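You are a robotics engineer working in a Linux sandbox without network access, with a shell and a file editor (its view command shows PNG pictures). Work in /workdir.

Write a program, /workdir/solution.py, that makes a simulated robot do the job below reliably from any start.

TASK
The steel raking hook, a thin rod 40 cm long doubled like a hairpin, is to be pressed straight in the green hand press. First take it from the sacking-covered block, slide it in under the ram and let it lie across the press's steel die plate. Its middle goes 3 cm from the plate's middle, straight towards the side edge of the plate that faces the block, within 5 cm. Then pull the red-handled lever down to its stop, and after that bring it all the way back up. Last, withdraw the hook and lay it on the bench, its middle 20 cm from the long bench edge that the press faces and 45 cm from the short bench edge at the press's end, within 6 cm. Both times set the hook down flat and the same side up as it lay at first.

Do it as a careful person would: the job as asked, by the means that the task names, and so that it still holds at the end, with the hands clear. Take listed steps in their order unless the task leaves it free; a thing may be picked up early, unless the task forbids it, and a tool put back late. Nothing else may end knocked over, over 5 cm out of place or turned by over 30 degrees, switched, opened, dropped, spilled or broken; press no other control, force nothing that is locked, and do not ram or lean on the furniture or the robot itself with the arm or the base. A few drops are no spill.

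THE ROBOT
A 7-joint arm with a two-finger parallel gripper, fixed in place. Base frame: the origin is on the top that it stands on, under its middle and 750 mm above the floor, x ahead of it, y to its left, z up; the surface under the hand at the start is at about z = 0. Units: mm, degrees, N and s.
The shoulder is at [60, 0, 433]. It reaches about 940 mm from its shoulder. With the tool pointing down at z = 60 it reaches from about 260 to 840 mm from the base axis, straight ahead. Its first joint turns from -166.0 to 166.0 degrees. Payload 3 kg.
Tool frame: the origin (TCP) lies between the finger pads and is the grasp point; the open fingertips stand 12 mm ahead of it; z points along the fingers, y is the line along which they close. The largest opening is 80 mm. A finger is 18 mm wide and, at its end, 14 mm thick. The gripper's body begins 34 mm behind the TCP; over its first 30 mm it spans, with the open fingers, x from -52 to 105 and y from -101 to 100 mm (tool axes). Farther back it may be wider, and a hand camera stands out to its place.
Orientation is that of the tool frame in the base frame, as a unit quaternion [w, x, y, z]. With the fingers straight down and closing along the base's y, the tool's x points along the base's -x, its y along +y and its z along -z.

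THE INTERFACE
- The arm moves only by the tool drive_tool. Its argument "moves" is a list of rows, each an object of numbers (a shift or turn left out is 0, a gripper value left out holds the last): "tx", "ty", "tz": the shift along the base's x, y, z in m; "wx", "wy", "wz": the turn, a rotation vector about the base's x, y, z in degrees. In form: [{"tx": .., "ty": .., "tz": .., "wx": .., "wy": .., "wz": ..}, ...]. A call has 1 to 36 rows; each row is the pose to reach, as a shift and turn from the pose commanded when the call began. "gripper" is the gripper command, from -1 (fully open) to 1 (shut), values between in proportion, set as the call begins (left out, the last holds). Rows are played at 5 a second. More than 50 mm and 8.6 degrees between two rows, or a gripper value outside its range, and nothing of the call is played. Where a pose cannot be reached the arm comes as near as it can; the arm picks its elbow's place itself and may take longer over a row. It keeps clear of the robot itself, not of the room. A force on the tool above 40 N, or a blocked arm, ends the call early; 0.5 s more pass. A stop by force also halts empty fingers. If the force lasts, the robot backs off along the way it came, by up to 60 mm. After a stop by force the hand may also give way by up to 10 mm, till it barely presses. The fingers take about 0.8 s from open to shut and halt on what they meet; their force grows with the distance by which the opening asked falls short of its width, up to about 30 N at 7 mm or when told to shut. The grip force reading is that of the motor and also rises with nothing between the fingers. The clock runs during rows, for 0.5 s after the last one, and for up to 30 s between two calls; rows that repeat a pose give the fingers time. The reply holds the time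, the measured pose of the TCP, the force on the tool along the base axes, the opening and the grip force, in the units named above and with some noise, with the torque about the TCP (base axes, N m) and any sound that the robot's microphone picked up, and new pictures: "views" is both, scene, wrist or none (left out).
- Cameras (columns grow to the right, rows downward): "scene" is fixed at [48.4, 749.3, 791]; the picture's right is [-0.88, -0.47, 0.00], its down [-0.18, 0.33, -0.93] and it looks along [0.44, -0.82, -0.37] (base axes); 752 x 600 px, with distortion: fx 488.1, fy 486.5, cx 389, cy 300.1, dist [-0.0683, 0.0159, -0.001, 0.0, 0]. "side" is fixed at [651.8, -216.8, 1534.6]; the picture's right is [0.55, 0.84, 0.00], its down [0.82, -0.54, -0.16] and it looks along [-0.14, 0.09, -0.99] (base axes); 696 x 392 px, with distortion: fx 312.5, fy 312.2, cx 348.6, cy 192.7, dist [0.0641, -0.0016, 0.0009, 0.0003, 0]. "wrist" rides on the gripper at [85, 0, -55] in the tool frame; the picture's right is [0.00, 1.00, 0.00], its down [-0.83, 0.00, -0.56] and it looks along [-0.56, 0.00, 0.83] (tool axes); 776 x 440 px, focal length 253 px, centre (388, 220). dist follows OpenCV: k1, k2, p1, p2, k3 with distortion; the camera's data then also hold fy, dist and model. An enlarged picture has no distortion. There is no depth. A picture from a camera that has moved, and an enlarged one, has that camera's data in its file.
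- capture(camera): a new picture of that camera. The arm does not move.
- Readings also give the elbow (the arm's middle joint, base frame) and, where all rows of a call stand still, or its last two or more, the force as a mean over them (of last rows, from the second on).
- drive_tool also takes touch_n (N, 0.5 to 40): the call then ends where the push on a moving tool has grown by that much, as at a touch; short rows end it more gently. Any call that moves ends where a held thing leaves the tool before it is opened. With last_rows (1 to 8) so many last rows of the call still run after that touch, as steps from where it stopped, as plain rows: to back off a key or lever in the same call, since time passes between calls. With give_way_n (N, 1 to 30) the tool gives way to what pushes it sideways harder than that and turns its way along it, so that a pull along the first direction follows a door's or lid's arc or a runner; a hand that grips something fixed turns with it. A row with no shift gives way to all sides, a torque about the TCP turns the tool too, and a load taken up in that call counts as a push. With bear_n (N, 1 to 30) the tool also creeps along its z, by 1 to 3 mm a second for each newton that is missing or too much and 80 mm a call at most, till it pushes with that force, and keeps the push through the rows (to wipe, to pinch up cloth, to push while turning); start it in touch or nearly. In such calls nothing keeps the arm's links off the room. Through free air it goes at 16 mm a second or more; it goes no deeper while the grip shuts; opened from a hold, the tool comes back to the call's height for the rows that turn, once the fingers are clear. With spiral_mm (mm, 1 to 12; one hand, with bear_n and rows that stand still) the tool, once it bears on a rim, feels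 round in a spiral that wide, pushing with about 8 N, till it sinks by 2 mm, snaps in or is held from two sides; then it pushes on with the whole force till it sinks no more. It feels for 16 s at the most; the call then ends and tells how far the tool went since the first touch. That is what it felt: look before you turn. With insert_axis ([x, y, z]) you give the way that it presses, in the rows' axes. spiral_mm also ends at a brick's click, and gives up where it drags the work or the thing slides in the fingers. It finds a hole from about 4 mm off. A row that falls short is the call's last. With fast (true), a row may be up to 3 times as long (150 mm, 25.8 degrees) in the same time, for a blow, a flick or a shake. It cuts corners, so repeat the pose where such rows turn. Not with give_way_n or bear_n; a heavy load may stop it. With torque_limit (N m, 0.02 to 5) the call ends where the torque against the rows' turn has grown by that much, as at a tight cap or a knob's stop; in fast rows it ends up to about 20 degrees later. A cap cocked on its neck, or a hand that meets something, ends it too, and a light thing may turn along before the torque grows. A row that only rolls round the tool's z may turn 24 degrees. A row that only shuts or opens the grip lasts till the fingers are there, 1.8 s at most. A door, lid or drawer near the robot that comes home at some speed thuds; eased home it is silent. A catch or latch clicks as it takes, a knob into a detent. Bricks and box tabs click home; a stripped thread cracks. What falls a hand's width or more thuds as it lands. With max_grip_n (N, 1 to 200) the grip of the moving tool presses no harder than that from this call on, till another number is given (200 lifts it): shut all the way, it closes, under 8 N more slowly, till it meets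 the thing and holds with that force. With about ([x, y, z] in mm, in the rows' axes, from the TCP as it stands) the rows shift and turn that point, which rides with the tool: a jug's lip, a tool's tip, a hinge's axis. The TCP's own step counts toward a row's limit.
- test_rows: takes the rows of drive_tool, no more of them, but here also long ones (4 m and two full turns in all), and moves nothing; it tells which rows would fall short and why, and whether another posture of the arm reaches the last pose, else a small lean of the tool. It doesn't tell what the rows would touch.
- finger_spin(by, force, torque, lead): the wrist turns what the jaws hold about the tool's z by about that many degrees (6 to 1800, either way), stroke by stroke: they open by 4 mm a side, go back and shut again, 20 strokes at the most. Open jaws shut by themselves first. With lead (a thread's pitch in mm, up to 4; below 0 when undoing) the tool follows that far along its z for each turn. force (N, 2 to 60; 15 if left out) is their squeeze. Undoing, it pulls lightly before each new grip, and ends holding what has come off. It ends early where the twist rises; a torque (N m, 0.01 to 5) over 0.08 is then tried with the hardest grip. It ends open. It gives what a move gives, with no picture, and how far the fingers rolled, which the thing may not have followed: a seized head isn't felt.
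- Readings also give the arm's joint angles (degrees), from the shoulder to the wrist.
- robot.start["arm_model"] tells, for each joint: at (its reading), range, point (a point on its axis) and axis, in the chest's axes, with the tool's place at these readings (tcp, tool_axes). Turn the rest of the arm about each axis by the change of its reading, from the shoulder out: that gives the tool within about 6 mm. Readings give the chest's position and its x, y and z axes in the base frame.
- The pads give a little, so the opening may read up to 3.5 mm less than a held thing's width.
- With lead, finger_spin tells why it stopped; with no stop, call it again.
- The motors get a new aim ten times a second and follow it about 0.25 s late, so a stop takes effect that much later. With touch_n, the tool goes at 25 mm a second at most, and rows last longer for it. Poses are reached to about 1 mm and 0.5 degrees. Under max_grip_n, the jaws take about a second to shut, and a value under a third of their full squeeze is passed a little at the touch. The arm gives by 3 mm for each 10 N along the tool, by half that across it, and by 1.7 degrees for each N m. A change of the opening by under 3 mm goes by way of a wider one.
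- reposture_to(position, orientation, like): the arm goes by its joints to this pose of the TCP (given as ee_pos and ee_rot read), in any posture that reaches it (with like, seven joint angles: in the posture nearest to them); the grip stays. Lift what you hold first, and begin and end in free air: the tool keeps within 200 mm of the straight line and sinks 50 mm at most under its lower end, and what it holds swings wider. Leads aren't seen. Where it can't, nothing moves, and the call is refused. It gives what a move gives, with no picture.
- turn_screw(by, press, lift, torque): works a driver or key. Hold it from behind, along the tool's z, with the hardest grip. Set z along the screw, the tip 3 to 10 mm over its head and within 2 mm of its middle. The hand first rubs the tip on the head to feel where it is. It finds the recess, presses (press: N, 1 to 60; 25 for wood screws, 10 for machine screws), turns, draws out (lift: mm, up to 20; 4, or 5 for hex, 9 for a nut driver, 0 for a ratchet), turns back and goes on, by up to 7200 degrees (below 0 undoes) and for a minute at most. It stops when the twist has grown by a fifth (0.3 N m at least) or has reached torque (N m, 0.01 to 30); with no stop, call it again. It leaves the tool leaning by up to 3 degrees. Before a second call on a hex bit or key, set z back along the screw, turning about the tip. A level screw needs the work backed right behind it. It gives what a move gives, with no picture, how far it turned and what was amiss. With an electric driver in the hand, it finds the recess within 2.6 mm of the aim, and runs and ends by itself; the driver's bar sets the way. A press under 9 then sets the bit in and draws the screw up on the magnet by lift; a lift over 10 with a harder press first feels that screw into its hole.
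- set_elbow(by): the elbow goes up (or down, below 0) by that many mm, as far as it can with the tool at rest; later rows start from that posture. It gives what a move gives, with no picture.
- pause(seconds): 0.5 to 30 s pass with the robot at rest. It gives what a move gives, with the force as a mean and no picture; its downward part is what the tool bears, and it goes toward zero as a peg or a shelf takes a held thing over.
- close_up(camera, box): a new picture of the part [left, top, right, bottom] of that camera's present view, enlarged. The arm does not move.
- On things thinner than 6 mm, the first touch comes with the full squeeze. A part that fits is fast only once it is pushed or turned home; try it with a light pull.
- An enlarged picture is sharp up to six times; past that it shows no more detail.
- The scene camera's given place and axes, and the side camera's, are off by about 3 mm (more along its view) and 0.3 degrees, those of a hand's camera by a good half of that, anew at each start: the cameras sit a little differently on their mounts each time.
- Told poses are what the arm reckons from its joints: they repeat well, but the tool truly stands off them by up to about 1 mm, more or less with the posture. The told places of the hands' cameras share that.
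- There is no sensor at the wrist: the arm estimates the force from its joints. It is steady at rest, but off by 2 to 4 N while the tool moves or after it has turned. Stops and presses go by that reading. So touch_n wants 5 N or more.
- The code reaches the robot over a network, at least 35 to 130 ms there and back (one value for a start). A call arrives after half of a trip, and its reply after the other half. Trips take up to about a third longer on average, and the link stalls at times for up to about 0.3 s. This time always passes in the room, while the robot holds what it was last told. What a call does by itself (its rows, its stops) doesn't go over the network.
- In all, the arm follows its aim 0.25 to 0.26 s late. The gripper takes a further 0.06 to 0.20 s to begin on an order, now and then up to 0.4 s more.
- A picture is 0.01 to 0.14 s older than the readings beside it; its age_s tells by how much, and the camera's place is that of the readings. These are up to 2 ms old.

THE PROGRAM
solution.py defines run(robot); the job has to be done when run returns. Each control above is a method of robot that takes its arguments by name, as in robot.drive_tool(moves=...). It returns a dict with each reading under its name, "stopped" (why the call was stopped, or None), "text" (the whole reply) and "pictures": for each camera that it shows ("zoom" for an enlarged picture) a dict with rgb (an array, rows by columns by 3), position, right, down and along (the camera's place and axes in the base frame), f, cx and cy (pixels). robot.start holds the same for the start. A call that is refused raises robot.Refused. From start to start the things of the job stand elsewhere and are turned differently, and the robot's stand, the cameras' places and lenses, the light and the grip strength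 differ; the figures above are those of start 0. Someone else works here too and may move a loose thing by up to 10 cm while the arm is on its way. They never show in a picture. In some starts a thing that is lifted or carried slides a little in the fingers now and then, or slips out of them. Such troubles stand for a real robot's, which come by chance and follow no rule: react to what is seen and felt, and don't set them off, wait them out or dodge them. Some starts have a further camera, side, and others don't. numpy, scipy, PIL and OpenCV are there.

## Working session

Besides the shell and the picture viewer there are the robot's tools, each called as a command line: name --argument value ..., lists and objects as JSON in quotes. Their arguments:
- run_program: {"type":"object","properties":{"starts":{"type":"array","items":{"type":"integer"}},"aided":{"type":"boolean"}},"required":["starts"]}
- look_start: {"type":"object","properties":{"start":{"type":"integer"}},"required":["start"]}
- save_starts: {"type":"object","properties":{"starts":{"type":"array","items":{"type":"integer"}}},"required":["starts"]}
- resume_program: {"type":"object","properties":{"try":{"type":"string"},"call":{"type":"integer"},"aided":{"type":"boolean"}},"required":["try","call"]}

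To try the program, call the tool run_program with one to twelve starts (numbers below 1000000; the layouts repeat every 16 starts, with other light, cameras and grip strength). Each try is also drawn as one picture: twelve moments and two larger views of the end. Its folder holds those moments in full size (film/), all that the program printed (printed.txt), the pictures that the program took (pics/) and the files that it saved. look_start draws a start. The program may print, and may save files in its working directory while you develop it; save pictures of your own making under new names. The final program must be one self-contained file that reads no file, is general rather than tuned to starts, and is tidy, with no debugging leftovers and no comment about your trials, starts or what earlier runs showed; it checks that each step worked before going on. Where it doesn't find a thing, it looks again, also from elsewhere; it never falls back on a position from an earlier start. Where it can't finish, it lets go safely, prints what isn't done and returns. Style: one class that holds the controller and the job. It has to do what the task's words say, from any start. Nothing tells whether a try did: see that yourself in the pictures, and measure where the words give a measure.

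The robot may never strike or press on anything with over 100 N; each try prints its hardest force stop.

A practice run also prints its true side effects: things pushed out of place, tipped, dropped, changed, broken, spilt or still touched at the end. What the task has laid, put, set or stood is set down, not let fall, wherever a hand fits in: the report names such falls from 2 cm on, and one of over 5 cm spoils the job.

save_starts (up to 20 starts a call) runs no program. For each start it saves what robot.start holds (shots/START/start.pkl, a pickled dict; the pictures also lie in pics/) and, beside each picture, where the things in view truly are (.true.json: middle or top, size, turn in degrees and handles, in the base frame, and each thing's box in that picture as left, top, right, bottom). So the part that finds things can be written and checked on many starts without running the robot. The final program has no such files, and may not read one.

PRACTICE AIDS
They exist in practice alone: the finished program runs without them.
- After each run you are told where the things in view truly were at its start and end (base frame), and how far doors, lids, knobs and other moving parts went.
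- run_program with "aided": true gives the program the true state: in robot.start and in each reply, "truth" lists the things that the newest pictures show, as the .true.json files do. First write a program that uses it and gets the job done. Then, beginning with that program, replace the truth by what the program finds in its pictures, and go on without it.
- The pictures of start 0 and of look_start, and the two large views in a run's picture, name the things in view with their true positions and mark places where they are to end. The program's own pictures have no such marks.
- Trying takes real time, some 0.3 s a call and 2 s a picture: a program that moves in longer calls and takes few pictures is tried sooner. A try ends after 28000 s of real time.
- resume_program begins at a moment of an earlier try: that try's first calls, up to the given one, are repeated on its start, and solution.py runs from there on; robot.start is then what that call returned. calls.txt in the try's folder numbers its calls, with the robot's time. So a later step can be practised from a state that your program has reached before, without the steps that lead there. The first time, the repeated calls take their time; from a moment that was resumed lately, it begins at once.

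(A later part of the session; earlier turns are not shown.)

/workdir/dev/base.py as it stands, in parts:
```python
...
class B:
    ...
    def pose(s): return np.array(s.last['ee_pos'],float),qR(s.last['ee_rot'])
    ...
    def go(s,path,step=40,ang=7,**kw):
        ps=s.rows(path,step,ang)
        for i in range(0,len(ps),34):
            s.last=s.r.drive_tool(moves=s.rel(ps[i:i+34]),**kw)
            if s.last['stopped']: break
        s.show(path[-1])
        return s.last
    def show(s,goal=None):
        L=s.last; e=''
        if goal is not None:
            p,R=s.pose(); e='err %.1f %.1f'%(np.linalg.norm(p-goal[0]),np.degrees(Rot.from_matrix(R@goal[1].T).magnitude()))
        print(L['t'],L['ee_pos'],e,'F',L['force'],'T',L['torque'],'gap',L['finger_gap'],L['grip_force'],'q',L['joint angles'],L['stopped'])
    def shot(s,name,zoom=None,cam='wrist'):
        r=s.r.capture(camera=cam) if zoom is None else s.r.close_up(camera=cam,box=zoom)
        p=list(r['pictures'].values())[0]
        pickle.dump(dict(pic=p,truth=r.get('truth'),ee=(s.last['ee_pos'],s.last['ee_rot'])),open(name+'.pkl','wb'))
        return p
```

run_program --starts '[0]' --aided true

```text
start 0: the program ran to its end; ended at 13 s after 16 calls; force stops 0; side effects: none; picture: runs/002_start0/film.png
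truly, at the start (base frame, mm): raking hook middle [532.0, 199.0, 188.0], turned -24.0 degrees; press die top [799.0, -247.0, 62.0], turned -45.0 degrees; press lever middle [929.0, -211.0, 456.0], turned to -0.0 degrees (shut 0.0, open 85.0); bench's press end top [516.0, -474.0, 0.0], turned -45.0 degrees
truly, at the end (base frame, mm): raking hook middle [532.0, 199.0, 188.0], turned -24.0 degrees; press die top [799.0, -247.0, 62.0], turned -45.0 degrees; press lever middle [929.0, -211.0, 456.0], turned to -0.0 degrees (shut 0.0, open 85.0); bench's press end top [516.0, -474.0, 0.0], turned -45.0 degrees; press ram middle [799.0, -247.0, 281.0], slid to -0.0 (shut 0.0, open 86.0)
truly, parts that move: press lever turns from 0 (shut) to 85 (open) degrees: -0 at the start, -0 to -0 on the way, -0 at the end; press ram slides from 0 (shut) to 86 (open) mm: -0 at the start, -0 to -0 on the way, -0 at the end
p_force: 0.1
joint angles: [5.2, -10.1, 17.8, 125.0, 7.8, 76.3, 19.9]
elbow: [79.8, 27.0, 758.0]
joints allow a turn about the tool's z of: [100.0, -230.0]
chest position: [0.1, 0.2, 433.0]
chest axes: [[1.0, 0.0, 0.0], [0.0, 1.0, 0.0], [0.0, 0.0, 1.0]]
5.1 [584.9, -62.8, 350.6] err 0.9 0.4 F [0.8, 1.5, -0.6] T [-0.16, -0.05, 0.03] gap 80.0 0.1 q [-18.1, -3.5, 10.8, 142.9, -33.1, 20.3, 56.5] None
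t: 5.1
ee_pos: [584.9, -62.8, 350.6]
ee_rot: [0.214, 0.289, 0.931, -0.067]
force: [0.8, 1.5, -0.6]
torque: [-0.16, -0.05, 0.03]
finger_gap: 80.0
grip_force: 0.1
joint angles: [-18.1, -3.5, 10.8, 142.9, -33.1, 20.3, 56.5]
elbow: [123.1, -4.0, 752.8]
joints allow a turn about the tool's z of: [60.0, -260.0]
chest position: [0.1, 0.2, 433.0]
chest axes: [[1.0, -0.0001, 0.0], [0.0001, 1.0, 0.0], [0.0, 0.0, 1.0]]
7.5 [593.5, -159.0, 210.9] err 0.1 0.4 F [0.9, -0.2, 0.4] T [0.27, -0.04, 0.24] gap 80.0 0.1 q [-76.8, 35.7, 54.6, 131.6, -139.0, 26.5, 118.6] None
t: 7.5
ee_pos: [593.5, -159.0, 210.9]
ee_rot: [0.367, 0.188, 0.908, -0.076]
force: [0.9, -0.2, 0.4]
torque: [0.27, -0.04, 0.24]
finger_gap: 80.0
grip_force: 0.1
joint angles: [-76.8, 35.7, 54.6, 131.6, -139.0, 26.5, 118.6]
elbow: [176.0, -201.9, 662.1]
joints allow a turn about the tool's z of: [50.0, -360.0]
chest position: [0.1, 0.2, 433.0]
chest axes: [[1.0, 0.0, 0.0], [0.0, 1.0, 0.0], [0.0, 0.0, 1.0]]
10.9 [571.6, -352.7, 306.9] err 0.8 0.5 F [-1.2, -0.5, -1.4] T [0.22, -0.1, 0.21] gap 80.0 0.0 q [-111.8, 67.1, 80.9, 116.9, -55.6, 45.6, -34.0] None
t: 10.9
ee_pos: [571.6, -352.7, 306.9]
ee_rot: [0.255, -0.212, 0.942, 0.059]
force: [-1.2, -0.5, -1.4]
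torque: [0.22, -0.1, 0.21]
finger_gap: 80.0
grip_force: 0.0
joint angles: [-111.8, 67.1, 80.9, 116.9, -55.6, 45.6, -34.0]
elbow: [26.1, -305.1, 543.9]
joints allow a turn about the tool's z of: [210.0, -180.0]
chest position: [0.1, 0.2, 433.0]
chest axes: [[1.0, -0.0001, 0.0], [0.0001, 1.0, 0.0], [0.0, 0.0, 1.0]]
12.8 [654.7, -256.3, 382.2] err 0.5 0.3 F [-0.1, -0.3, -0.3] T [0.2, -0.14, 0.2] gap 80.0 0.0 q [-77.4, 46.6, 73.3, 93.0, -46.0, 79.4, -0.3] None
t: 12.8
ee_pos: [654.7, -256.3, 382.2]
ee_rot: [-0.031, -0.031, 0.999, -0.002]
force: [-0.1, -0.3, -0.3]
torque: [0.2, -0.14, 0.2]
finger_gap: 80.0
grip_force: 0.0
joint angles: [-77.4, 46.6, 73.3, 93.0, -46.0, 79.4, -0.3]
elbow: [191.0, -222.8, 633.2]
joints allow a turn about the tool's z of: [130.0, -220.0]
chest position: [0.1, 0.2, 433.0]
chest axes: [[1.0, 0.0001, 0.0], [-0.0001, 1.0, 0.0], [0.0, 0.0, 1.0]]
```

```bash
cd /workdir; ls -R runs/002_start0 | head -60; cat runs/002_start0/calls.txt | cut -c1-200; cat > dev/v.py <<'EOF'
import sys,pickle,numpy as np,cv2
out=sys.argv[1]; cols=int(sys.argv[2]); ims=[]
for f in sys.argv[3:]:
    if f.endswith('.pkl'):
        p=pickle.load(open(f,'rb'))['pic']; im=p['rgb'][:,:,::-1].copy(); print(f,im.shape,p['f'],p['cx'],p['cy'])
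    else: im=cv2.imread(f)
    ims.append(im)
h=max(i.shape[0] for i in ims); w=max(i.shape[1] for i in ims)
rows=-(-len(ims)//cols); M=np.zeros((rows*h,cols*w,3),np.uint8)
for k,i in enumerate(ims): M[k//cols*h:k//cols*h+i.shape[0],k%cols*w:k%cols*w+i.shape[1]]=i
cv2.imwrite(out,M)
EOF
cd runs/002_start0; python3 ../../dev/v.py /tmp/a.png 2 hook.pkl hook_z.pkl side.pkl side_z.pkl sidelow.pkl sidelow_z.pkl; python3 ../../dev/v.py /tmp/b.png 2 front.pkl front_z.pkl top.pkl top_z.pkl;  python3 ../../dev/v.py /tmp/c.png 1 z3.pkl
```

```text
runs/002_start0:
calls.txt
film
film.png
front.pkl
front_z.pkl
hook.pkl
hook_z.pkl
pics
printed.txt
side.pkl
side_z.pkl
sidelow.pkl
sidelow_z.pkl
solution.py
top.pkl
top_z.pkl
z3.pkl

runs/002_start0/film:
00_0s.png
01_0s.png
02_5s.png
03_5s.png
04_5s.png
05_5s.png
06_11s.png
07_11s.png
08_11s.png
09_11s.png
10_13s.png
11_13s.png

runs/002_start0/pics:
000_scene.json
000_scene.png
000_side.json
000_side.png
000_wrist.json
000_wrist.png
002_wrist.json
002_wrist.png
003_zoom.json
003_zoom.png
006_wrist.json
006_wrist.png
007_zoom.json
007_zoom.png
009_wrist.json
009_wrist.png
010_zoom.json
010_zoom.png
013_wrist.json
013_wrist.png
014_zoom.json
014_zoom.png
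016_wrist.json
016_wrist.png
017_zoom.json
017_zoom.png
1 2.8 s drive_tool
2 2.9 s capture
3 2.9 s close_up
4 5.1 s drive_tool
5 5.2 s capture
6 5.2 s close_up
7 7.5 s drive_tool
8 7.6 s capture
9 7.6 s close_up
10 10.9 s drive_tool
11 11.0 s capture
12 11.0 s close_up
13 12.8 s drive_tool
14 12.8 s capture
15 12.9 s close_up
16 13.0 s close_up
hook.pkl (440, 776, 3) 253.0 388.0 220.0
hook_z.pkl (440, 776, 3) 506.0 388.0 220.0
side.pkl (440, 776, 3) 253.0 388.0 220.0
side_z.pkl (440, 776, 3) 506.0 388.0 220.0
sidelow.pkl (440, 776, 3) 253.0 388.0 220.0
sidelow_z.pkl (440, 776, 3) 506.0 388.0 220.0
front.pkl (440, 776, 3) 253.0 388.0 220.0
front_z.pkl (440, 776, 3) 506.0 388.0 220.0
top.pkl (440, 776, 3) 253.0 388.0 220.0
top_z.pkl (440, 776, 3) 506.0 388.0 220.0
z3.pkl (440, 776, 3) 1113.3 388.0 220.0
```

View /tmp/a.png

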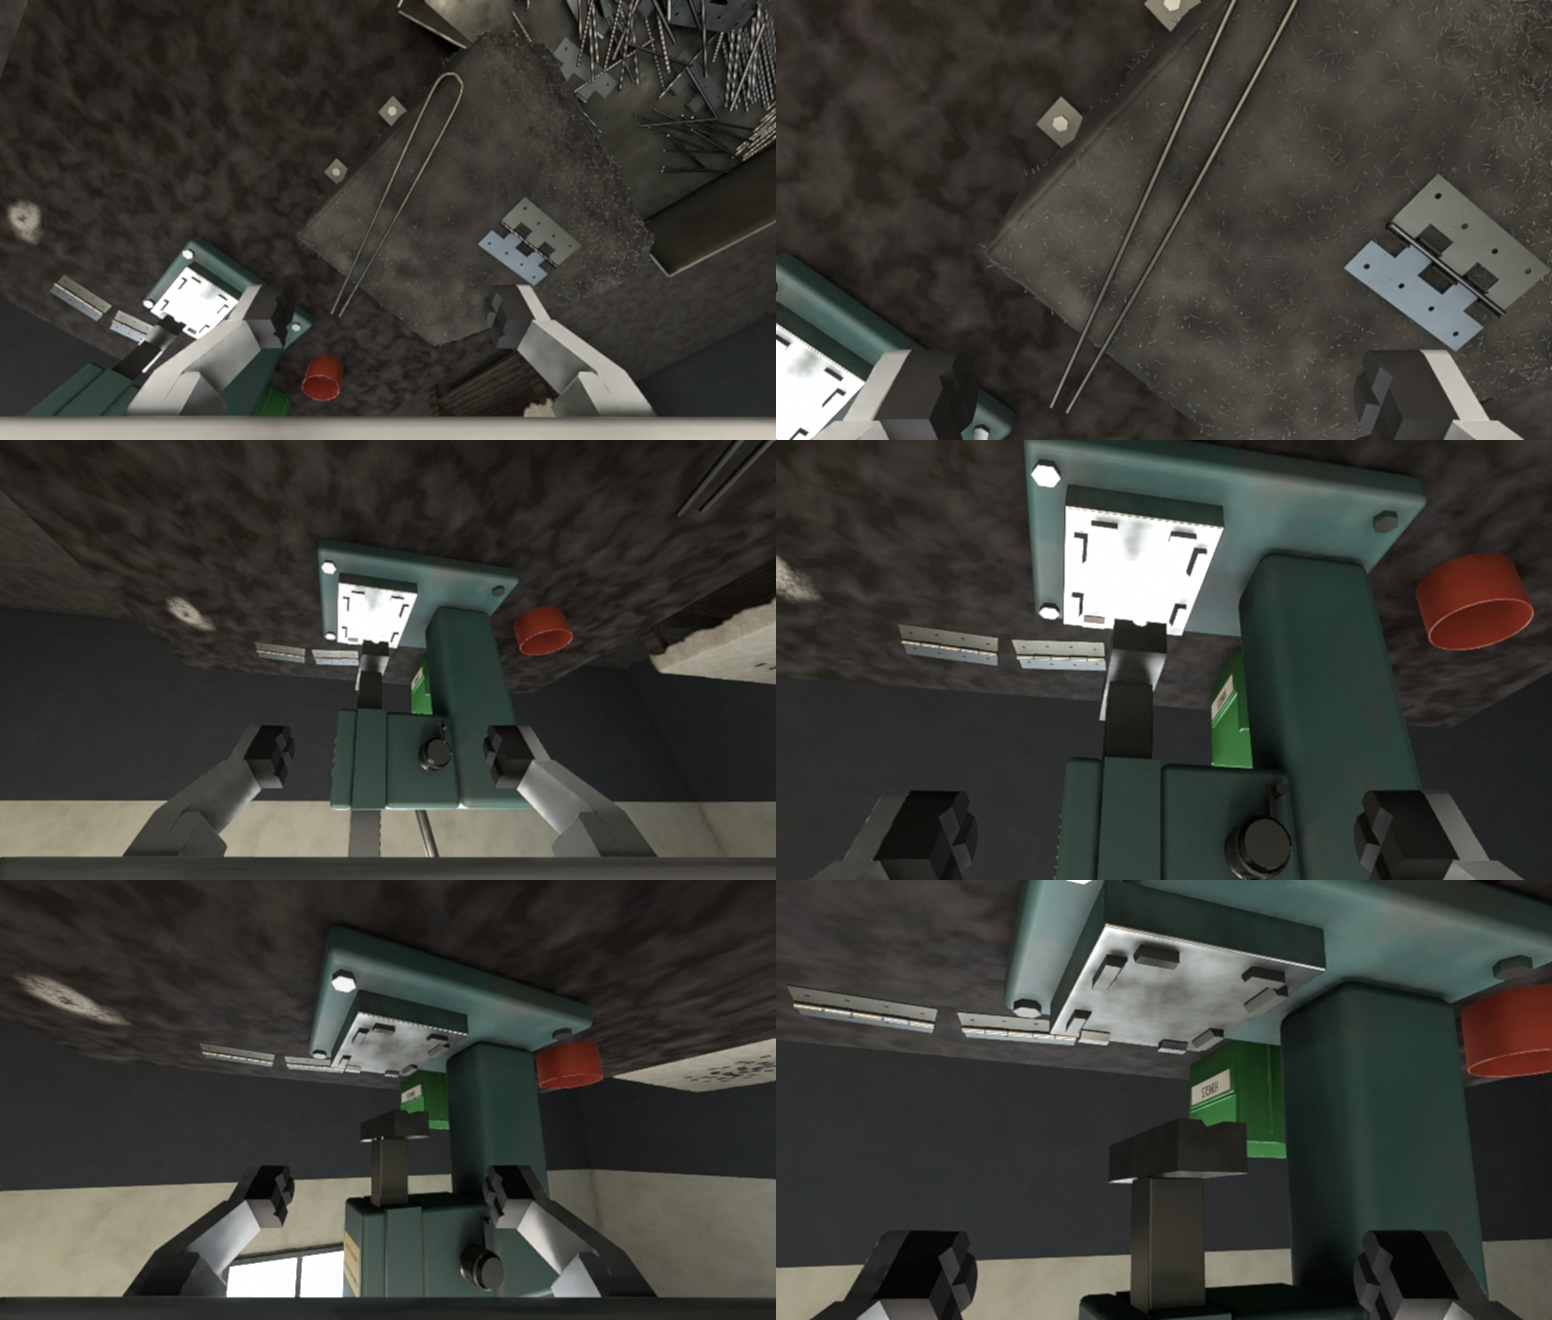

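View /tmp/b.png

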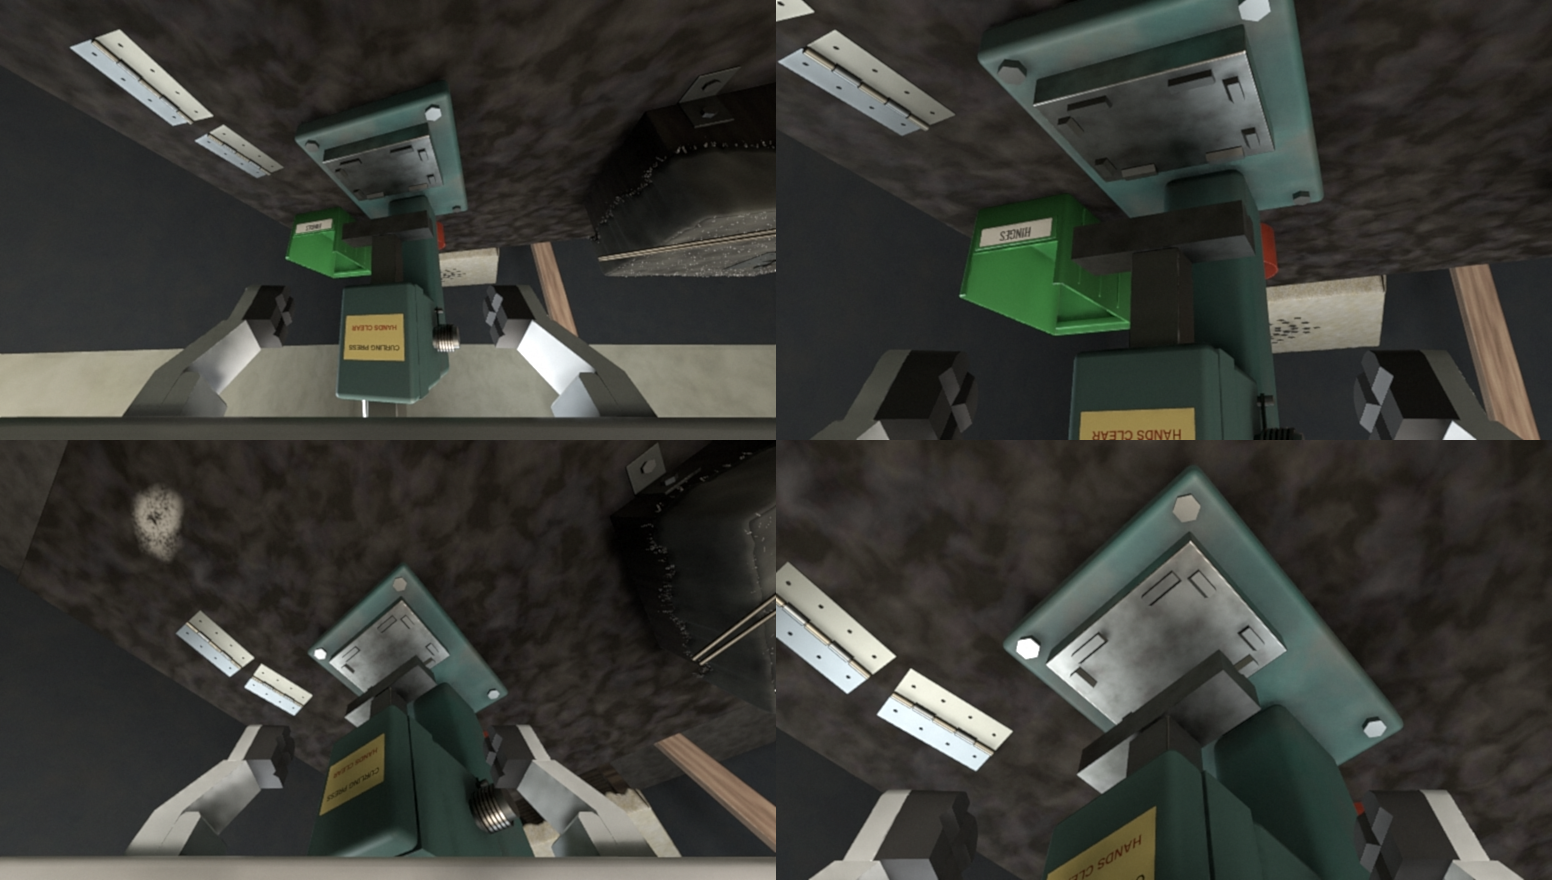

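```bash
cd /workdir; cat > dev/g.py <<'EOF'
import numpy as np, cv2, pickle, json
def unit(v):
    v=np.asarray(v,float); return v/np.linalg.norm(v)
D0=np.array([799.,-247,0]); U=unit([1,-1,0]); K=unit([1,1,0]); Z=np.array([0,0,1.])
RP=np.c_[U,K,Z]
def toP(X): return (np.asarray(X)-D0)@RP
def frP(X): return np.asarray(X,float)@RP.T+D0
def load(f):
    if f.endswith('.pkl'): return pickle.load(open(f,'rb'))['pic']
    p=json.load(open(f[:-4]+'.json')); p={k:(np.array(v) if isinstance(v,list) else v) for k,v in p.items()}
    p['rgb']=cv2.imread(f)[:,:,::-1].copy(); return p
def proj(p,X):
    d=np.asarray(X,float)-p['position']; z=d@p['along']; x=d@p['right']/z; y=d@p['down']/z
    if 'dist' in p:
        k1,k2,p1,p2,k3=p['dist']; r=x*x+y*y; g=1+k1*r+k2*r*r+k3*r**3
        x,y=x*g+2*p1*x*y+p2*(r+2*x*x),y*g+p1*(r+2*y*y)+2*p2*x*y
    return np.stack([p['cx']+p['f']*x,p['cy']+p.get('fy',p['f'])*y],-1)
def ray(p,uv):
    return unit(p['along']+p['right']*(uv[0]-p['cx'])/p['f']+p['down']*(uv[1]-p['cy'])/p['f'])
def tri(obs):
    A=np.zeros((3,3)); b=np.zeros(3)
    for p,uv in obs:
        d=ray(p,uv); M=np.eye(3)-np.outer(d,d); A+=M; b+=M@p['position']
    X=np.linalg.solve(A,b)
    return X,[np.round(proj(p,X)-uv,1).tolist() for p,uv in obs]
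def rect(p,o,ex,ey,xr,yr,res,grid=None):
    xs=np.arange(xr[0],xr[1],res); ys=np.arange(yr[0],yr[1],res)
    X=o+xs[None,:,None]*ex+ys[:,None,None]*ey
    uv=(proj(p,X)-0.5).astype(np.float32)
    im=cv2.remap(p['rgb'],uv[...,0],uv[...,1],cv2.INTER_CUBIC)[:,:,::-1].copy()
    if grid:
        for x in range(int(np.ceil(xr[0]/grid)*grid),xr[1],grid):
            c=int((x-xr[0])/res); im[::4,c]=(0,255,255); cv2.putText(im,str(x),(c+2,10),0,.35,(0,255,255))
        for y in range(int(np.ceil(yr[0]/grid)*grid),yr[1],grid):
            c=int((y-yr[0])/res); im[c,::4]=(0,255,255); cv2.putText(im,str(y),(2,c-2),0,.35,(0,255,255))
    return im
EOF
cat > /tmp/t.py <<'EOF'
import sys; sys.path.insert(0,'/workdir/dev')
from g import *
d='/workdir/runs/002_start0/'
S,L,F,T=[load(d+n+'_z.pkl') for n in('side','sidelow','front','top')]
o=lambda x,y,r:(x-776,y-440*r)
pts={'die fl':[(S,o(1066,505,1)),(L,o(1105,925,2)),(F,o(1246,53,0)),(T,o(1191,542,1))],
'die bl':[(S,o(1223,526,1)),(L,o(1325,968,2)),(F,o(1277,151,0)),(T,o(1286,650,1))],
'die fr':[(S,o(1063,624,1)),(F,o(1034,105,0)),(T,o(1046,665,1))],
'bolt fl':[(S,o(1046,475,1)),(F,o(1254,8,0)),(T,o(1186,509,1))],
'bolt fr':[(S,o(1049,612,1)),(L,o(1027,1009,2)),(F,o(1013,73,0)),(T,o(1028,648,1))],
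'bolt bl':[(S,o(1386,523,1)),(L,o(1513,971,2)),(F,o(1301,197,0)),(T,o(1375,728,1))],
'punch top fl':[(L,o(1178,1176,2)),(F,o(1255,229,0))],
'punch top fr':[(L,o(1110,1182,2)),(F,o(1078,257,0)),(T,o(1077,773,1))],
'punch bot fl':[(L,o(1178,1121,2)),(F,o(1245,201,0))],
'punch bot fr':[(L,o(1109,1146,2)),(F,o(1072,227,0)),(T,o(1082,748,1))],
}
for n,ob in pts.items():
    X,e=tri(ob); print(n,toP(X).round(1),e)
ims=[rect(p,frP([0,0,56]),U,-K,(-100,100),(-90,90),0.3,20) for p in (T,F)]
cv2.imwrite('/tmp/a.png',np.hstack(ims))
EOF
python3 /tmp/t.py
```

```text
die fl [-85.3 -64.5  60.1] [[-1.5, 0.8], [1.8, -1.4], [-0.2, -0.3], [0.5, 0.5]]
die bl [-86.7  63.3  60.3] [[-1.0, 0.5], [1.8, 0.4], [-1.5, -0.6], [1.4, -0.4]]
die fr [ 82.3 -64.2  59.9] [[-0.7, -0.9], [-0.5, 0.8], [0.5, 0.6]]
bolt fl [-95.7 -81.7  39.8] [[-1.0, -0.6], [-0.1, -0.1], [0.4, 1.0]]
bolt fr [ 93.2 -81.4  38.9] [[-0.7, -0.9], [-0.1, 0.1], [-1.1, 0.8], [1.0, 0.4]]
bolt bl [-96.6 209.6  38.4] [[-0.8, -0.7], [1.7, -2.1], [0.0, 1.9], [-1.2, -0.0]]
punch top fl [-75.5 -25.1 175.9] [[-2.0, -4.1], [0.9, 3.1]]
punch top fr [ 60.4 -20.4 174.6] [[-1.3, -0.4], [-3.1, 1.6], [4.2, -1.3]]
punch bot fl [-69.5 -21.4 150.1] [[-0.1, -0.2], [-0.0, 0.1]]
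punch bot fr [ 64.3 -20.6 148. ] [[-1.3, -0.5], [0.7, -0.3], [0.3, 1.4]]
```

View /tmp/a.png

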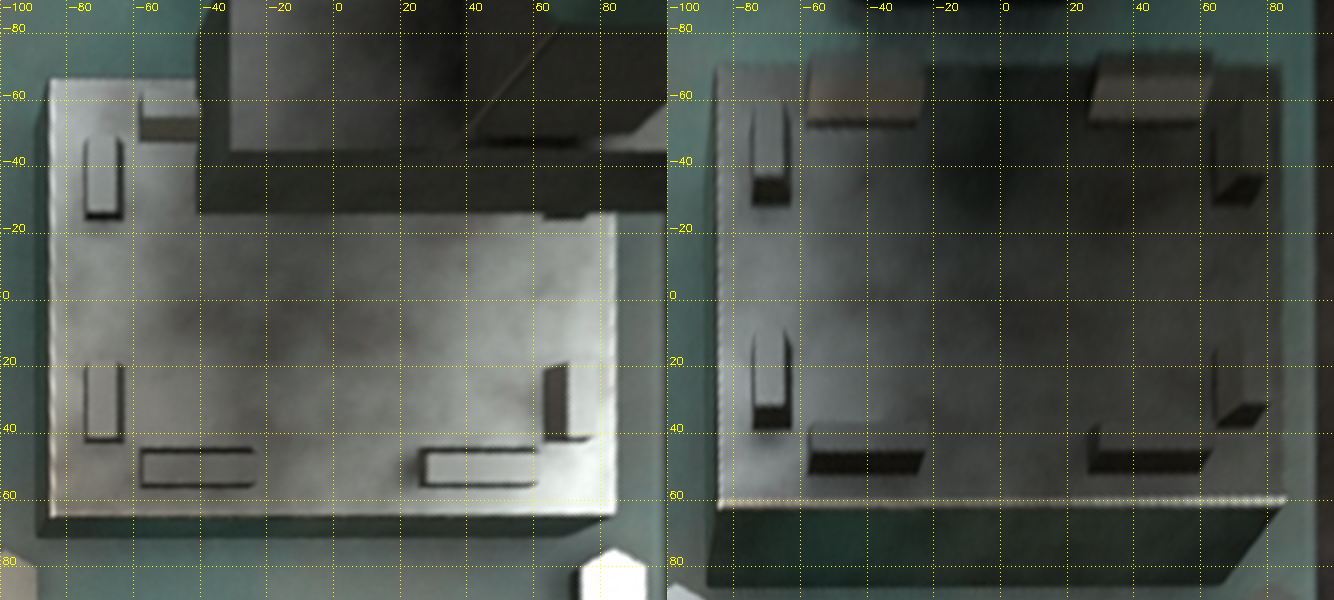

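```bash
cd /workdir; cat > /tmp/t.py <<'EOF'
import sys; sys.path.insert(0,'/workdir/dev')
from g import *
d='/workdir/runs/002_start0/'
H=load(d+'hook.pkl'); Hz=load(d+'hook_z.pkl')
a=np.radians(-24); ex=np.array([np.cos(a),np.sin(a),0]); ey=np.array([np.sin(a),-np.cos(a),0])
ims=[rect(p,np.array([532,199,188.]),ex,ey,(-220,220),(-45,45),0.3,20) for p in (H,Hz)]
cv2.imwrite('/tmp/a.png',cv2.convertScaleAbs(np.vstack(ims),alpha=1.6))
EOF
python3 /tmp/t.py
```

```text
(no output)
```

View /tmp/a.png

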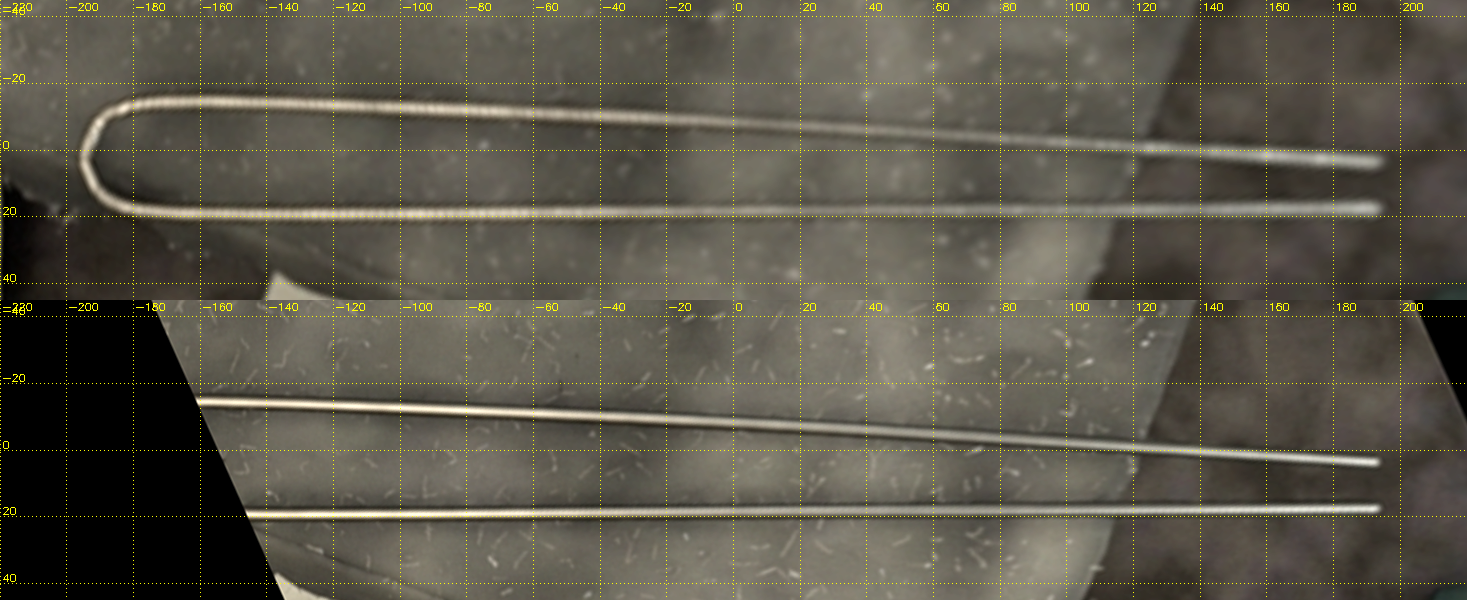

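```bash
cd /workdir; cat > dev/kin.py <<'EOF'
import numpy as np, pickle
from scipy.spatial.transform import Rotation as Rot
from scipy.optimize import least_squares
S=pickle.load(open('/workdir/shots/0/start.pkl','rb')); M=S['arm_model']
AT=np.array(M['at']); RG=np.array(M['range']); PT=np.array(M['point'])+[0,0,433]; AX=np.array(M['axis']); AX/=np.linalg.norm(AX,axis=1)[:,None]
TCP=np.array(M['tcp'])+[0,0,433]; TR=np.array(M['tool_axes']).T
def fk(q,all=False):
    R=np.eye(3); t=np.zeros(3); P=[]
    for i in range(7):
        P.append(R@PT[i]+t)
        r=Rot.from_rotvec(AX[i]*np.radians(q[i]-AT[i])).as_matrix()
        t=t+R@(PT[i]-r@PT[i]); R=R@r
    if all: return R@TCP+t,R@TR,P
    return R@TCP+t,R@TR
def ik(p,R,q0,w=0.01):
    def f(q):
        a,b=fk(q); return np.r_[a-p,200*Rot.from_matrix(b@R.T).as_rotvec(),w*(q-q0)]
    r=least_squares(f,np.clip(q0,RG[:,0]+1,RG[:,1]-1),bounds=(RG[:,0],RG[:,1]))
    return r.x,np.linalg.norm(r.fun[:6])
EOF
cat > /tmp/t.py <<'EOF'
import sys; sys.path.insert(0,'/workdir/dev')
from g import *
from kin import *
print(fk([-77.4, 46.6, 73.3, 93.0, -46.0, 79.4, -0.3])[0])
# red handle extent from the fixed cameras
from scipy import ndimage as ni
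for s in (1,3,5,10,13):
    S=pickle.load(open(f'/workdir/shots/{s}/start.pkl','rb')); p=S['pictures']['scene']; im=p['rgb'].astype(float)
    red=(im[...,0]>1.8*im[...,1])&(im[...,0]>1.8*im[...,2])&(im[...,0]>40)
    a=np.radians(15); d=np.array([0,np.sin(a),np.cos(a)])
    out=[]
    for r in range(230,420,2):
        uv=proj(p,frP(np.array([68,78,310])+d*r)); out.append(red[int(uv[1]),int(uv[0])])
    rr=np.arange(230,420,2)[np.array(out)]; uv=proj(p,frP(np.array([68,78,310])+d*325))
    row=red[int(uv[1]),int(uv[0])-25:int(uv[0])+25]
    print(s,rr.min(),rr.max(),row.sum()*((frP(np.array([68,78,310])+d*325)-p['position'])@p['along'])/p['f'])
rng=np.random.default_rng(0)
def lever(th,r,yaw,sgn,pitch=0):
    a=np.radians(15-th); d=RP@np.array([0,np.sin(a),np.cos(a)]); p=frP([68,78,310])+d*r
    R=np.c_[sgn*d,np.cross(U,sgn*d),U]
    R=Rot.from_rotvec(d*np.radians(yaw)).as_matrix()@R
    R=R@Rot.from_euler('y',pitch,degrees=True).as_matrix()
    return p,R
for r in (290,305,325):
  for yaw in (0,15,30,45):
    for sgn in (1,-1):
        best=None
        for k in range(6):
            q0=np.array([-12,60,0,40,0,0,0])+rng.normal(0,1,7)*[10,10,40,10,80,30,80]
            q,e=ik(*lever(0,r,yaw,sgn),q0,0.001)
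            if best is None or e<best[1]-0.01: best=(q,e)
        print(r,yaw,sgn,best[0].round(),round(best[1],1))
EOF
python3 /tmp/t.py
```

```text
[ 654.76105034 -256.8703887   382.70577024]Traceback (most recent call last):
  File "/tmp/t.py", line 16, in <module>
    print(s,rr.min(),rr.max(),row.sum()*((frP(np.array([68,78,310])+d*325)-p['position'])@p['along'])/p['f'])
            ~~~~~~^^
    return umr_minimum(a, axis, None, out, keepdims, initial, where)
ValueError: zero-size array to reduction operation minimum which has no identity
```

```bash
cd /workdir; cat > /tmp/t.py <<'EOF'
import sys; sys.path.insert(0,'/workdir/dev')
from g import *
ims=[]
for s,c in ((9,'scene'),(13,'scene'),(5,'scene')):
    S=pickle.load(open(f'/workdir/shots/{s}/start.pkl','rb')); p=S['pictures'][c]
    ims.append(rect(p,frP([68,0,0]),K,-Z,(-100,260),(-720,0),1,50))
for s,c in ((6,'scene'),(7,'scene')):
    S=pickle.load(open(f'/workdir/shots/{s}/start.pkl','rb')); p=S['pictures'][c]
    ims.append(rect(p,frP([0,78,0]),U,-Z,(-120,140),(-720,0),1,50))
cv2.imwrite('/tmp/a.png',cv2.convertScaleAbs(np.hstack(ims),alpha=1.5))
EOF
python3 /tmp/t.py
```

```text
(no output)
```

View /tmp/a.png

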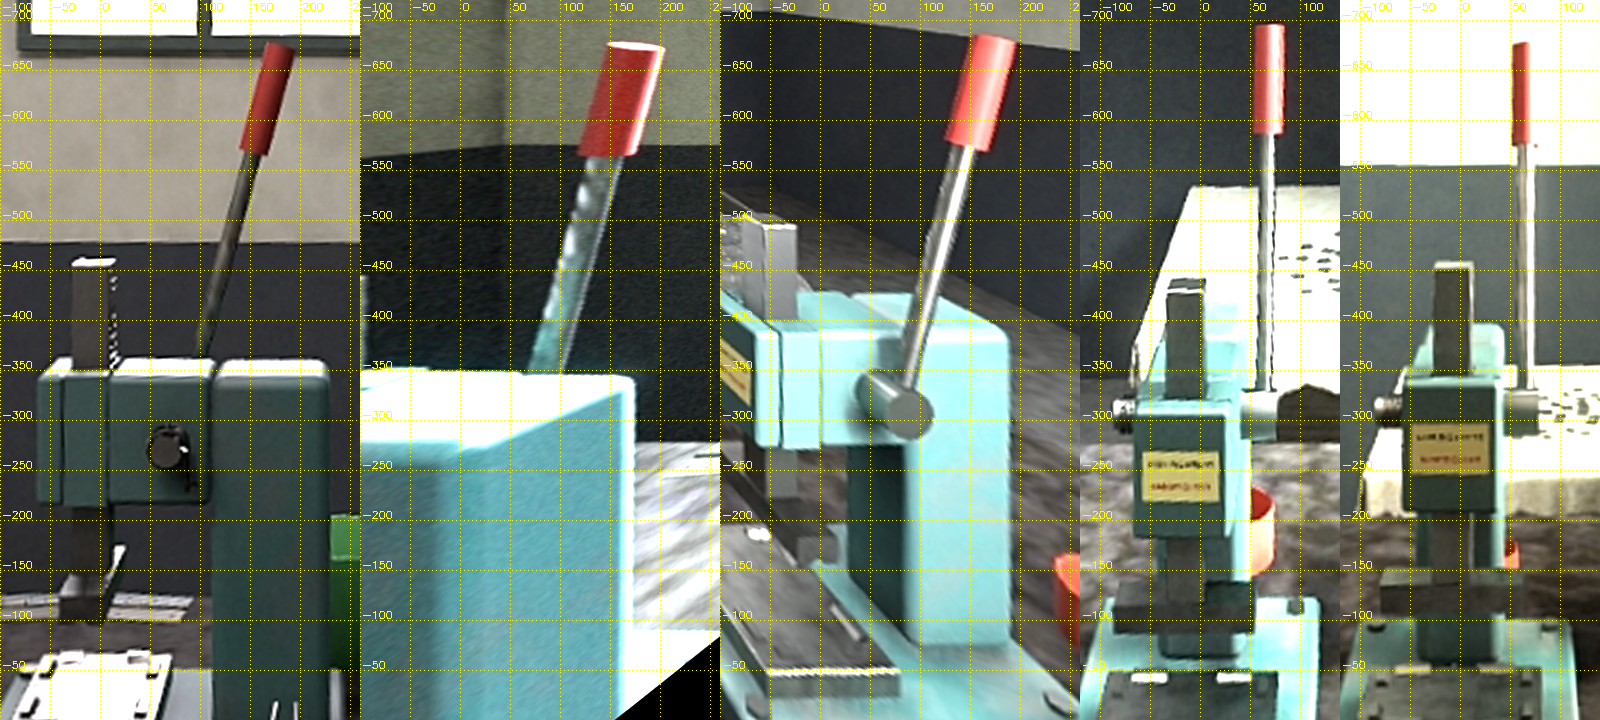

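```bash
cd /workdir; cat > /tmp/t.py <<'EOF'
import sys; sys.path.insert(0,'/workdir/dev')
from g import *
from kin import *
rng=np.random.default_rng(0)
def lever(th,r,yaw,sgn,pitch=0):
    a=np.radians(15-th); d=RP@np.array([0,np.sin(a),np.cos(a)]); p=frP([68,78,310])+d*r
    R=np.c_[sgn*d,np.cross(U,sgn*d),U]
    R=Rot.from_rotvec(d*np.radians(yaw)).as_matrix()@R
    R=R@Rot.from_euler('y',pitch,degrees=True).as_matrix()
    return p,R
if __name__=='__main__':
 for r in (290,305,325):
  for yaw in (0,15,30,45):
    for sgn in (1,-1):
        best=None
        for k in range(5):
            q0=np.array([-12,60,0,40,0,0,0])+rng.normal(0,1,7)*[10,10,40,10,80,30,80]
            q,e=ik(*lever(0,r,yaw,sgn),q0,0.001)
            if best is None or e<best[1]-0.01: best=(q,e)
        print(r,yaw,sgn,best[0].round(),round(best[1],1))
EOF
time python3 /tmp/t.py
```

```text
290 0 1 [  14.   65.  -64.   44.  -32.   20. -108.] 0.0
290 0 -1 [-12.  82. 121.   7. 164.  41.  56.] 0.0
290 15 1 [ -22.   54.   22.   43. -108.   23. -103.] 0.0
290 15 -1 [ 15.  69. -66.  50.  18.   1.  26.] 0.0
290 30 1 [  -5.   55.  -16.   50.   -1.   -7. -179.] 0.0
290 30 -1 [ -2.  57. -17.  48.  25.  -6. -23.] 0.0
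290 45 1 [ -35.   65.   52.   46.  -49.    5. -188.] 0.0
290 45 -1 [-40.  80.  90.  42. -95.  18.   1.] 0.0
305 0 1 [ -24.   63.   51.   37. -133.   49. -107.] 0.0
305 0 -1 [ 14.  81. -96.  39.  26.  22.  46.] 0.0
305 15 1 [ -12.   55.   -3.   38.  -83.   17. -108.] 0.0
305 15 -1 [ 14.  72. -72.  44.  34.   5.  16.] 0.0
305 30 1 [ -21.   59.   15.   37.  -64.    4. -141.] 0.0
305 30 -1 [  4.  62. -32.  40.  48.   1. -33.] 0.0
305 45 1 [ -4.  56. -12.  39.  68.  12. 110.] 0.0
305 45 -1 [ -3.  56. -16.  39.  72.  13. -71.] 0.0
325 0 1 [   7.   74.  -77.   27.   -0.   27. -125.] 1.7
325 0 -1 [  7.  74. -78.  27.  -0.  27.  54.] 1.7
325 15 1 [   2.   60.  -41.   37.  -32.    9. -127.] 0.0
325 15 -1 [  7.  64. -56.  40.  -6.   7.  39.] 0.0
325 30 1 [ -12.   58.   -4.   37.  -26.    2. -163.] 0.0
325 30 -1 [-19.  61.  14.  32. -51.   7.  26.] 0.0
325 45 1 [ -28.   63.   46.   38.  -31.    9. -200.] 0.0
325 45 -1 [-18.  57.  20.  39.  18.   8. -46.] 0.0
real	0m26.603s
user	0m26.717s
sys	0m0.076s
```

```bash
cd /workdir; cat >> dev/base.py <<'EOF'
D0=np.array([799.,-247,0]); U=unit([1,-1,0]); K=unit([1,1,0]); Z=np.array([0,0,1.])
RP=np.c_[U,K,Z]
def toP(X): return (np.asarray(X)-D0)@RP
def frP(X): return np.asarray(X,float)@RP.T+D0
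def down(yaw):
    a=np.radians(yaw); e=np.array([np.cos(a),np.sin(a),0]); return np.c_[-e,np.cross(-Z,-e),-Z]
def thing(r,n):
    for t in r.get('truth') or []:
        if t['name']==n: return t
EOF
cat > dev/e2.py <<'EOF'
def run(robot):
    b=B(robot); h=thing(robot.start,'raking hook'); print(h)
    a=np.radians(h['yaw']); ex=np.array([np.cos(a),np.sin(a),0]); ey=np.array([np.sin(a),-np.cos(a),0])
    g=np.array(h['centre'])-100*ex+3*ey; R=down(h['yaw']-1.3)
    b.go([(g+[0,0,120],R)],gripper=-0.5); b.shot('above')
    b.go([(g+[0,0,25],R)]); b.shot('near')
    b.go([(g+[0,0,2],R)],step=3,touch_n=6); 
    p,_=b.pose(); print(b.last['text'])
    b.go([(p+[0,0,1],R)]); p,_=b.pose()
    b.last=robot.pause(seconds=1); b.show()
    b.go([(p,R)]*6,gripper=1); b.shot('grip')
    b.go([(p+[0,0,40],R)],step=10); b.shot('lift'); 
    b.last=robot.pause(seconds=1); b.show()
    r=robot.capture(camera='scene'); print(thing(r,'raking hook'))
    uv=np.array(b.last['ee_pos'])
    b.shot('sc',[200,300,500,540],'scene')
    Rp=down(-45)
    b.go([(frP([-400,-150,240]),Rp),(frP([-130,-150,110]),Rp)],step=25); b.shot('front')
    r=robot.capture(camera='scene'); print(thing(r,'raking hook'))
    b.shot('sc2',[240,260,440,420],'scene')
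EOF
cat dev/base.py dev/e2.py > solution.py
```

```text
(no output)
```

run_program --starts '[0]' --aided true

```text
start 0: the program ran to its end; ended at 20 s after 18 calls; force stops 0; side effects: rake is still touched; rake doesn't lie flat; picture: runs/003_start0/film.png
truly, at the start (base frame, mm): raking hook middle [532.0, 199.0, 188.0], turned -24.0 degrees; press die top [799.0, -247.0, 62.0], turned -45.0 degrees; press lever middle [929.0, -211.0, 456.0], turned to -0.0 degrees (shut 0.0, open 85.0); bench's press end top [516.0, -474.0, 0.0], turned -45.0 degrees
truly, at the end (base frame, mm): raking hook middle [671.0, -324.0, 65.0], turned -43.0 degrees; press die top [799.0, -247.0, 62.0], turned -45.0 degrees; press lever middle [929.0, -211.0, 456.0], turned to -0.0 degrees (shut 0.0, open 85.0); bench's press end top [516.0, -474.0, 0.0], turned -45.0 degrees; press ram middle [799.0, -247.0, 281.0], slid to -0.0 (shut 0.0, open 86.0); finished hinge middle [815.0, -574.0, 4.0], turned 39.0 degrees; finished hinge middle [918.0, -471.0, 4.0], turned 52.0 degrees; hinge's free leaf middle [836.0, -600.0, 2.0], turned to -0.0 degrees (shut 178.0, open 0.0); hinge's free leaf middle [945.0, -492.0, 2.0], turned to -0.0 degrees (shut 178.0, open 0.0)
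truly, parts that move: press lever turns from 0 (shut) to 85 (open) degrees: -0 at the start, -0 to -0 on the way, -0 at the end; press ram slides from 0 (shut) to 86 (open) mm: -0 at the start, -0 to -0 on the way, -0 at the end; hinge's free leaf turns from 178 (shut) to 0 (open) degrees: -0 at the start, -0 to -0 on the way, -0 at the end; hinge's free leaf turns from 178 (shut) to 0 (open) degrees: -0 at the start, -0 to -0 on the way, -0 at the end
{'name': 'raking hook', 'centre': [532.0, 199.0, 188.0], 'size': [397.0, 43.0, 7.0], 'yaw': -24.0, 'tilt': 0, 'foot_top_z': [184.0, 191.0]}
3.4 [439.3, 237.1, 307.7] err 0.4 0.3 F [1.1, -1.4, 0.8] T [0.22, -0.03, 0.07] gap 60.0 0.1 q [-3.1, -7.2, 35.6, 145.7, 6.2, 40.5, 52.6] None
4.8 [438.7, 237.0, 213.1] err 0.7 0.6 F [0.9, -0.7, 2.0] T [0.2, 0.02, 0.1] gap 60.0 0.1 q [-3.1, 9.3, 33.2, 147.7, -11.6, 24.6, 65.9] None
6.9 [439.6, 236.7, 197.2] err 7.2 0.3 F [-0.2, -0.8, 0.7] T [-0.08, -0.04, 0.07] gap 60.0 0.1 q [-1.3, 12.4, 30.6, 146.9, -16.5, 23.4, 69.0] stopped in row 7: the force on the tool changed by as much as was asked; the commanded pose now lies on the row's line, as far along as the tool got
t: 6.9
ee_pos: [439.6, 236.7, 197.2]
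ee_rot: [-0.001, 0.217, 0.976, -0.002]
force: [-0.2, -0.8, 0.7]
torque: [-0.08, -0.04, 0.07]
finger_gap: 60.0
grip_force: 0.1
joint angles: [-1.3, 12.4, 30.6, 146.9, -16.5, 23.4, 69.0]
elbow: [198.0, 39.1, 726.1]
joints allow a turn about the tool's z of: [60.0, -310.0]
chest position: [0.1, 0.2, 433.0]
chest axes: [[1.0, 0.0, 0.0], [0.0, 1.0, 0.0], [0.0, 0.0, 1.0]]
stopped in row 7: the force on the tool changed by as much as was asked; the commanded pose now lies on the row's line, as far along as the tool got
7.7 [439.3, 236.6, 197.6] err 0.7 0.4 F [-0.6, -0.4, -1.1] T [-0.15, -0.18, 0.19] gap 60.0 0.1 q [-1.3, 12.2, 30.5, 147.2, -16.6, 22.9, 69.2] None
9.2 [439.6, 236.7, 197.8]  F [-0.1, -0.3, -1.2] T [-0.22, -0.14, 0.16] gap 60.0 0.1 q [-1.3, 12.2, 30.5, 147.2, -16.6, 22.9, 69.2] None
11.0 [439.6, 236.7, 197.6] err 0.3 0.4 F [0.1, 0.1, 0.5] T [-0.1, 0.01, 0.0] gap 36.6 30.0 q [-1.6, 12.4, 30.8, 146.9, -15.7, 23.6, 68.7] None
12.6 [439.8, 236.7, 238.5] err 1.0 0.4 F [0.6, 0.9, -1.6] T [-0.22, 0.09, -0.01] gap 36.6 29.8 q [-4.1, 4.5, 35.2, 147.7, -5.0, 28.4, 60.9] None
14.2 [439.6, 236.7, 238.2]  F [1.0, 1.0, -1.4] T [-0.18, 0.07, 0.02] gap 36.6 29.7 q [-4.0, 4.5, 35.1, 147.8, -5.1, 28.4, 61.1] None
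{'name': 'raking hook', 'centre': [530.0, 199.0, 210.0], 'size': [397.0, 43.0, 7.0], 'yaw': -24.0, 'tilt': 10, 'foot_top_z': [172.0, 247.0]}
19.9 [601.0, -261.7, 109.1] err 1.1 0.3 F [1.7, 0.4, -0.9] T [-0.18, 0.16, 0.05] gap 36.8 29.8 q [-31.6, 40.2, 5.4, 113.1, -8.2, 27.0, 24.6] None
{'name': 'raking hook', 'centre': [671.0, -324.0, 65.0], 'size': [397.0, 43.0, 7.0], 'yaw': -43.0, 'tilt': 19, 'foot_top_z': [-2.0, 131.0]}
```

```bash
cd /workdir/runs/003_start0; python3 ../../dev/v.py /tmp/a.png 2 above.pkl grip.pkl lift.pkl front.pkl sc.pkl sc2.pkl
```

```text
above.pkl (440, 776, 3) 253.0 388.0 220.0
grip.pkl (440, 776, 3) 253.0 388.0 220.0
lift.pkl (440, 776, 3) 253.0 388.0 220.0
front.pkl (440, 776, 3) 253.0 388.0 220.0
sc.pkl (599, 752, 3) 1181.1 473.6 0.1
sc2.pkl (599, 752, 3) 1803.0 559.4 149.3
```

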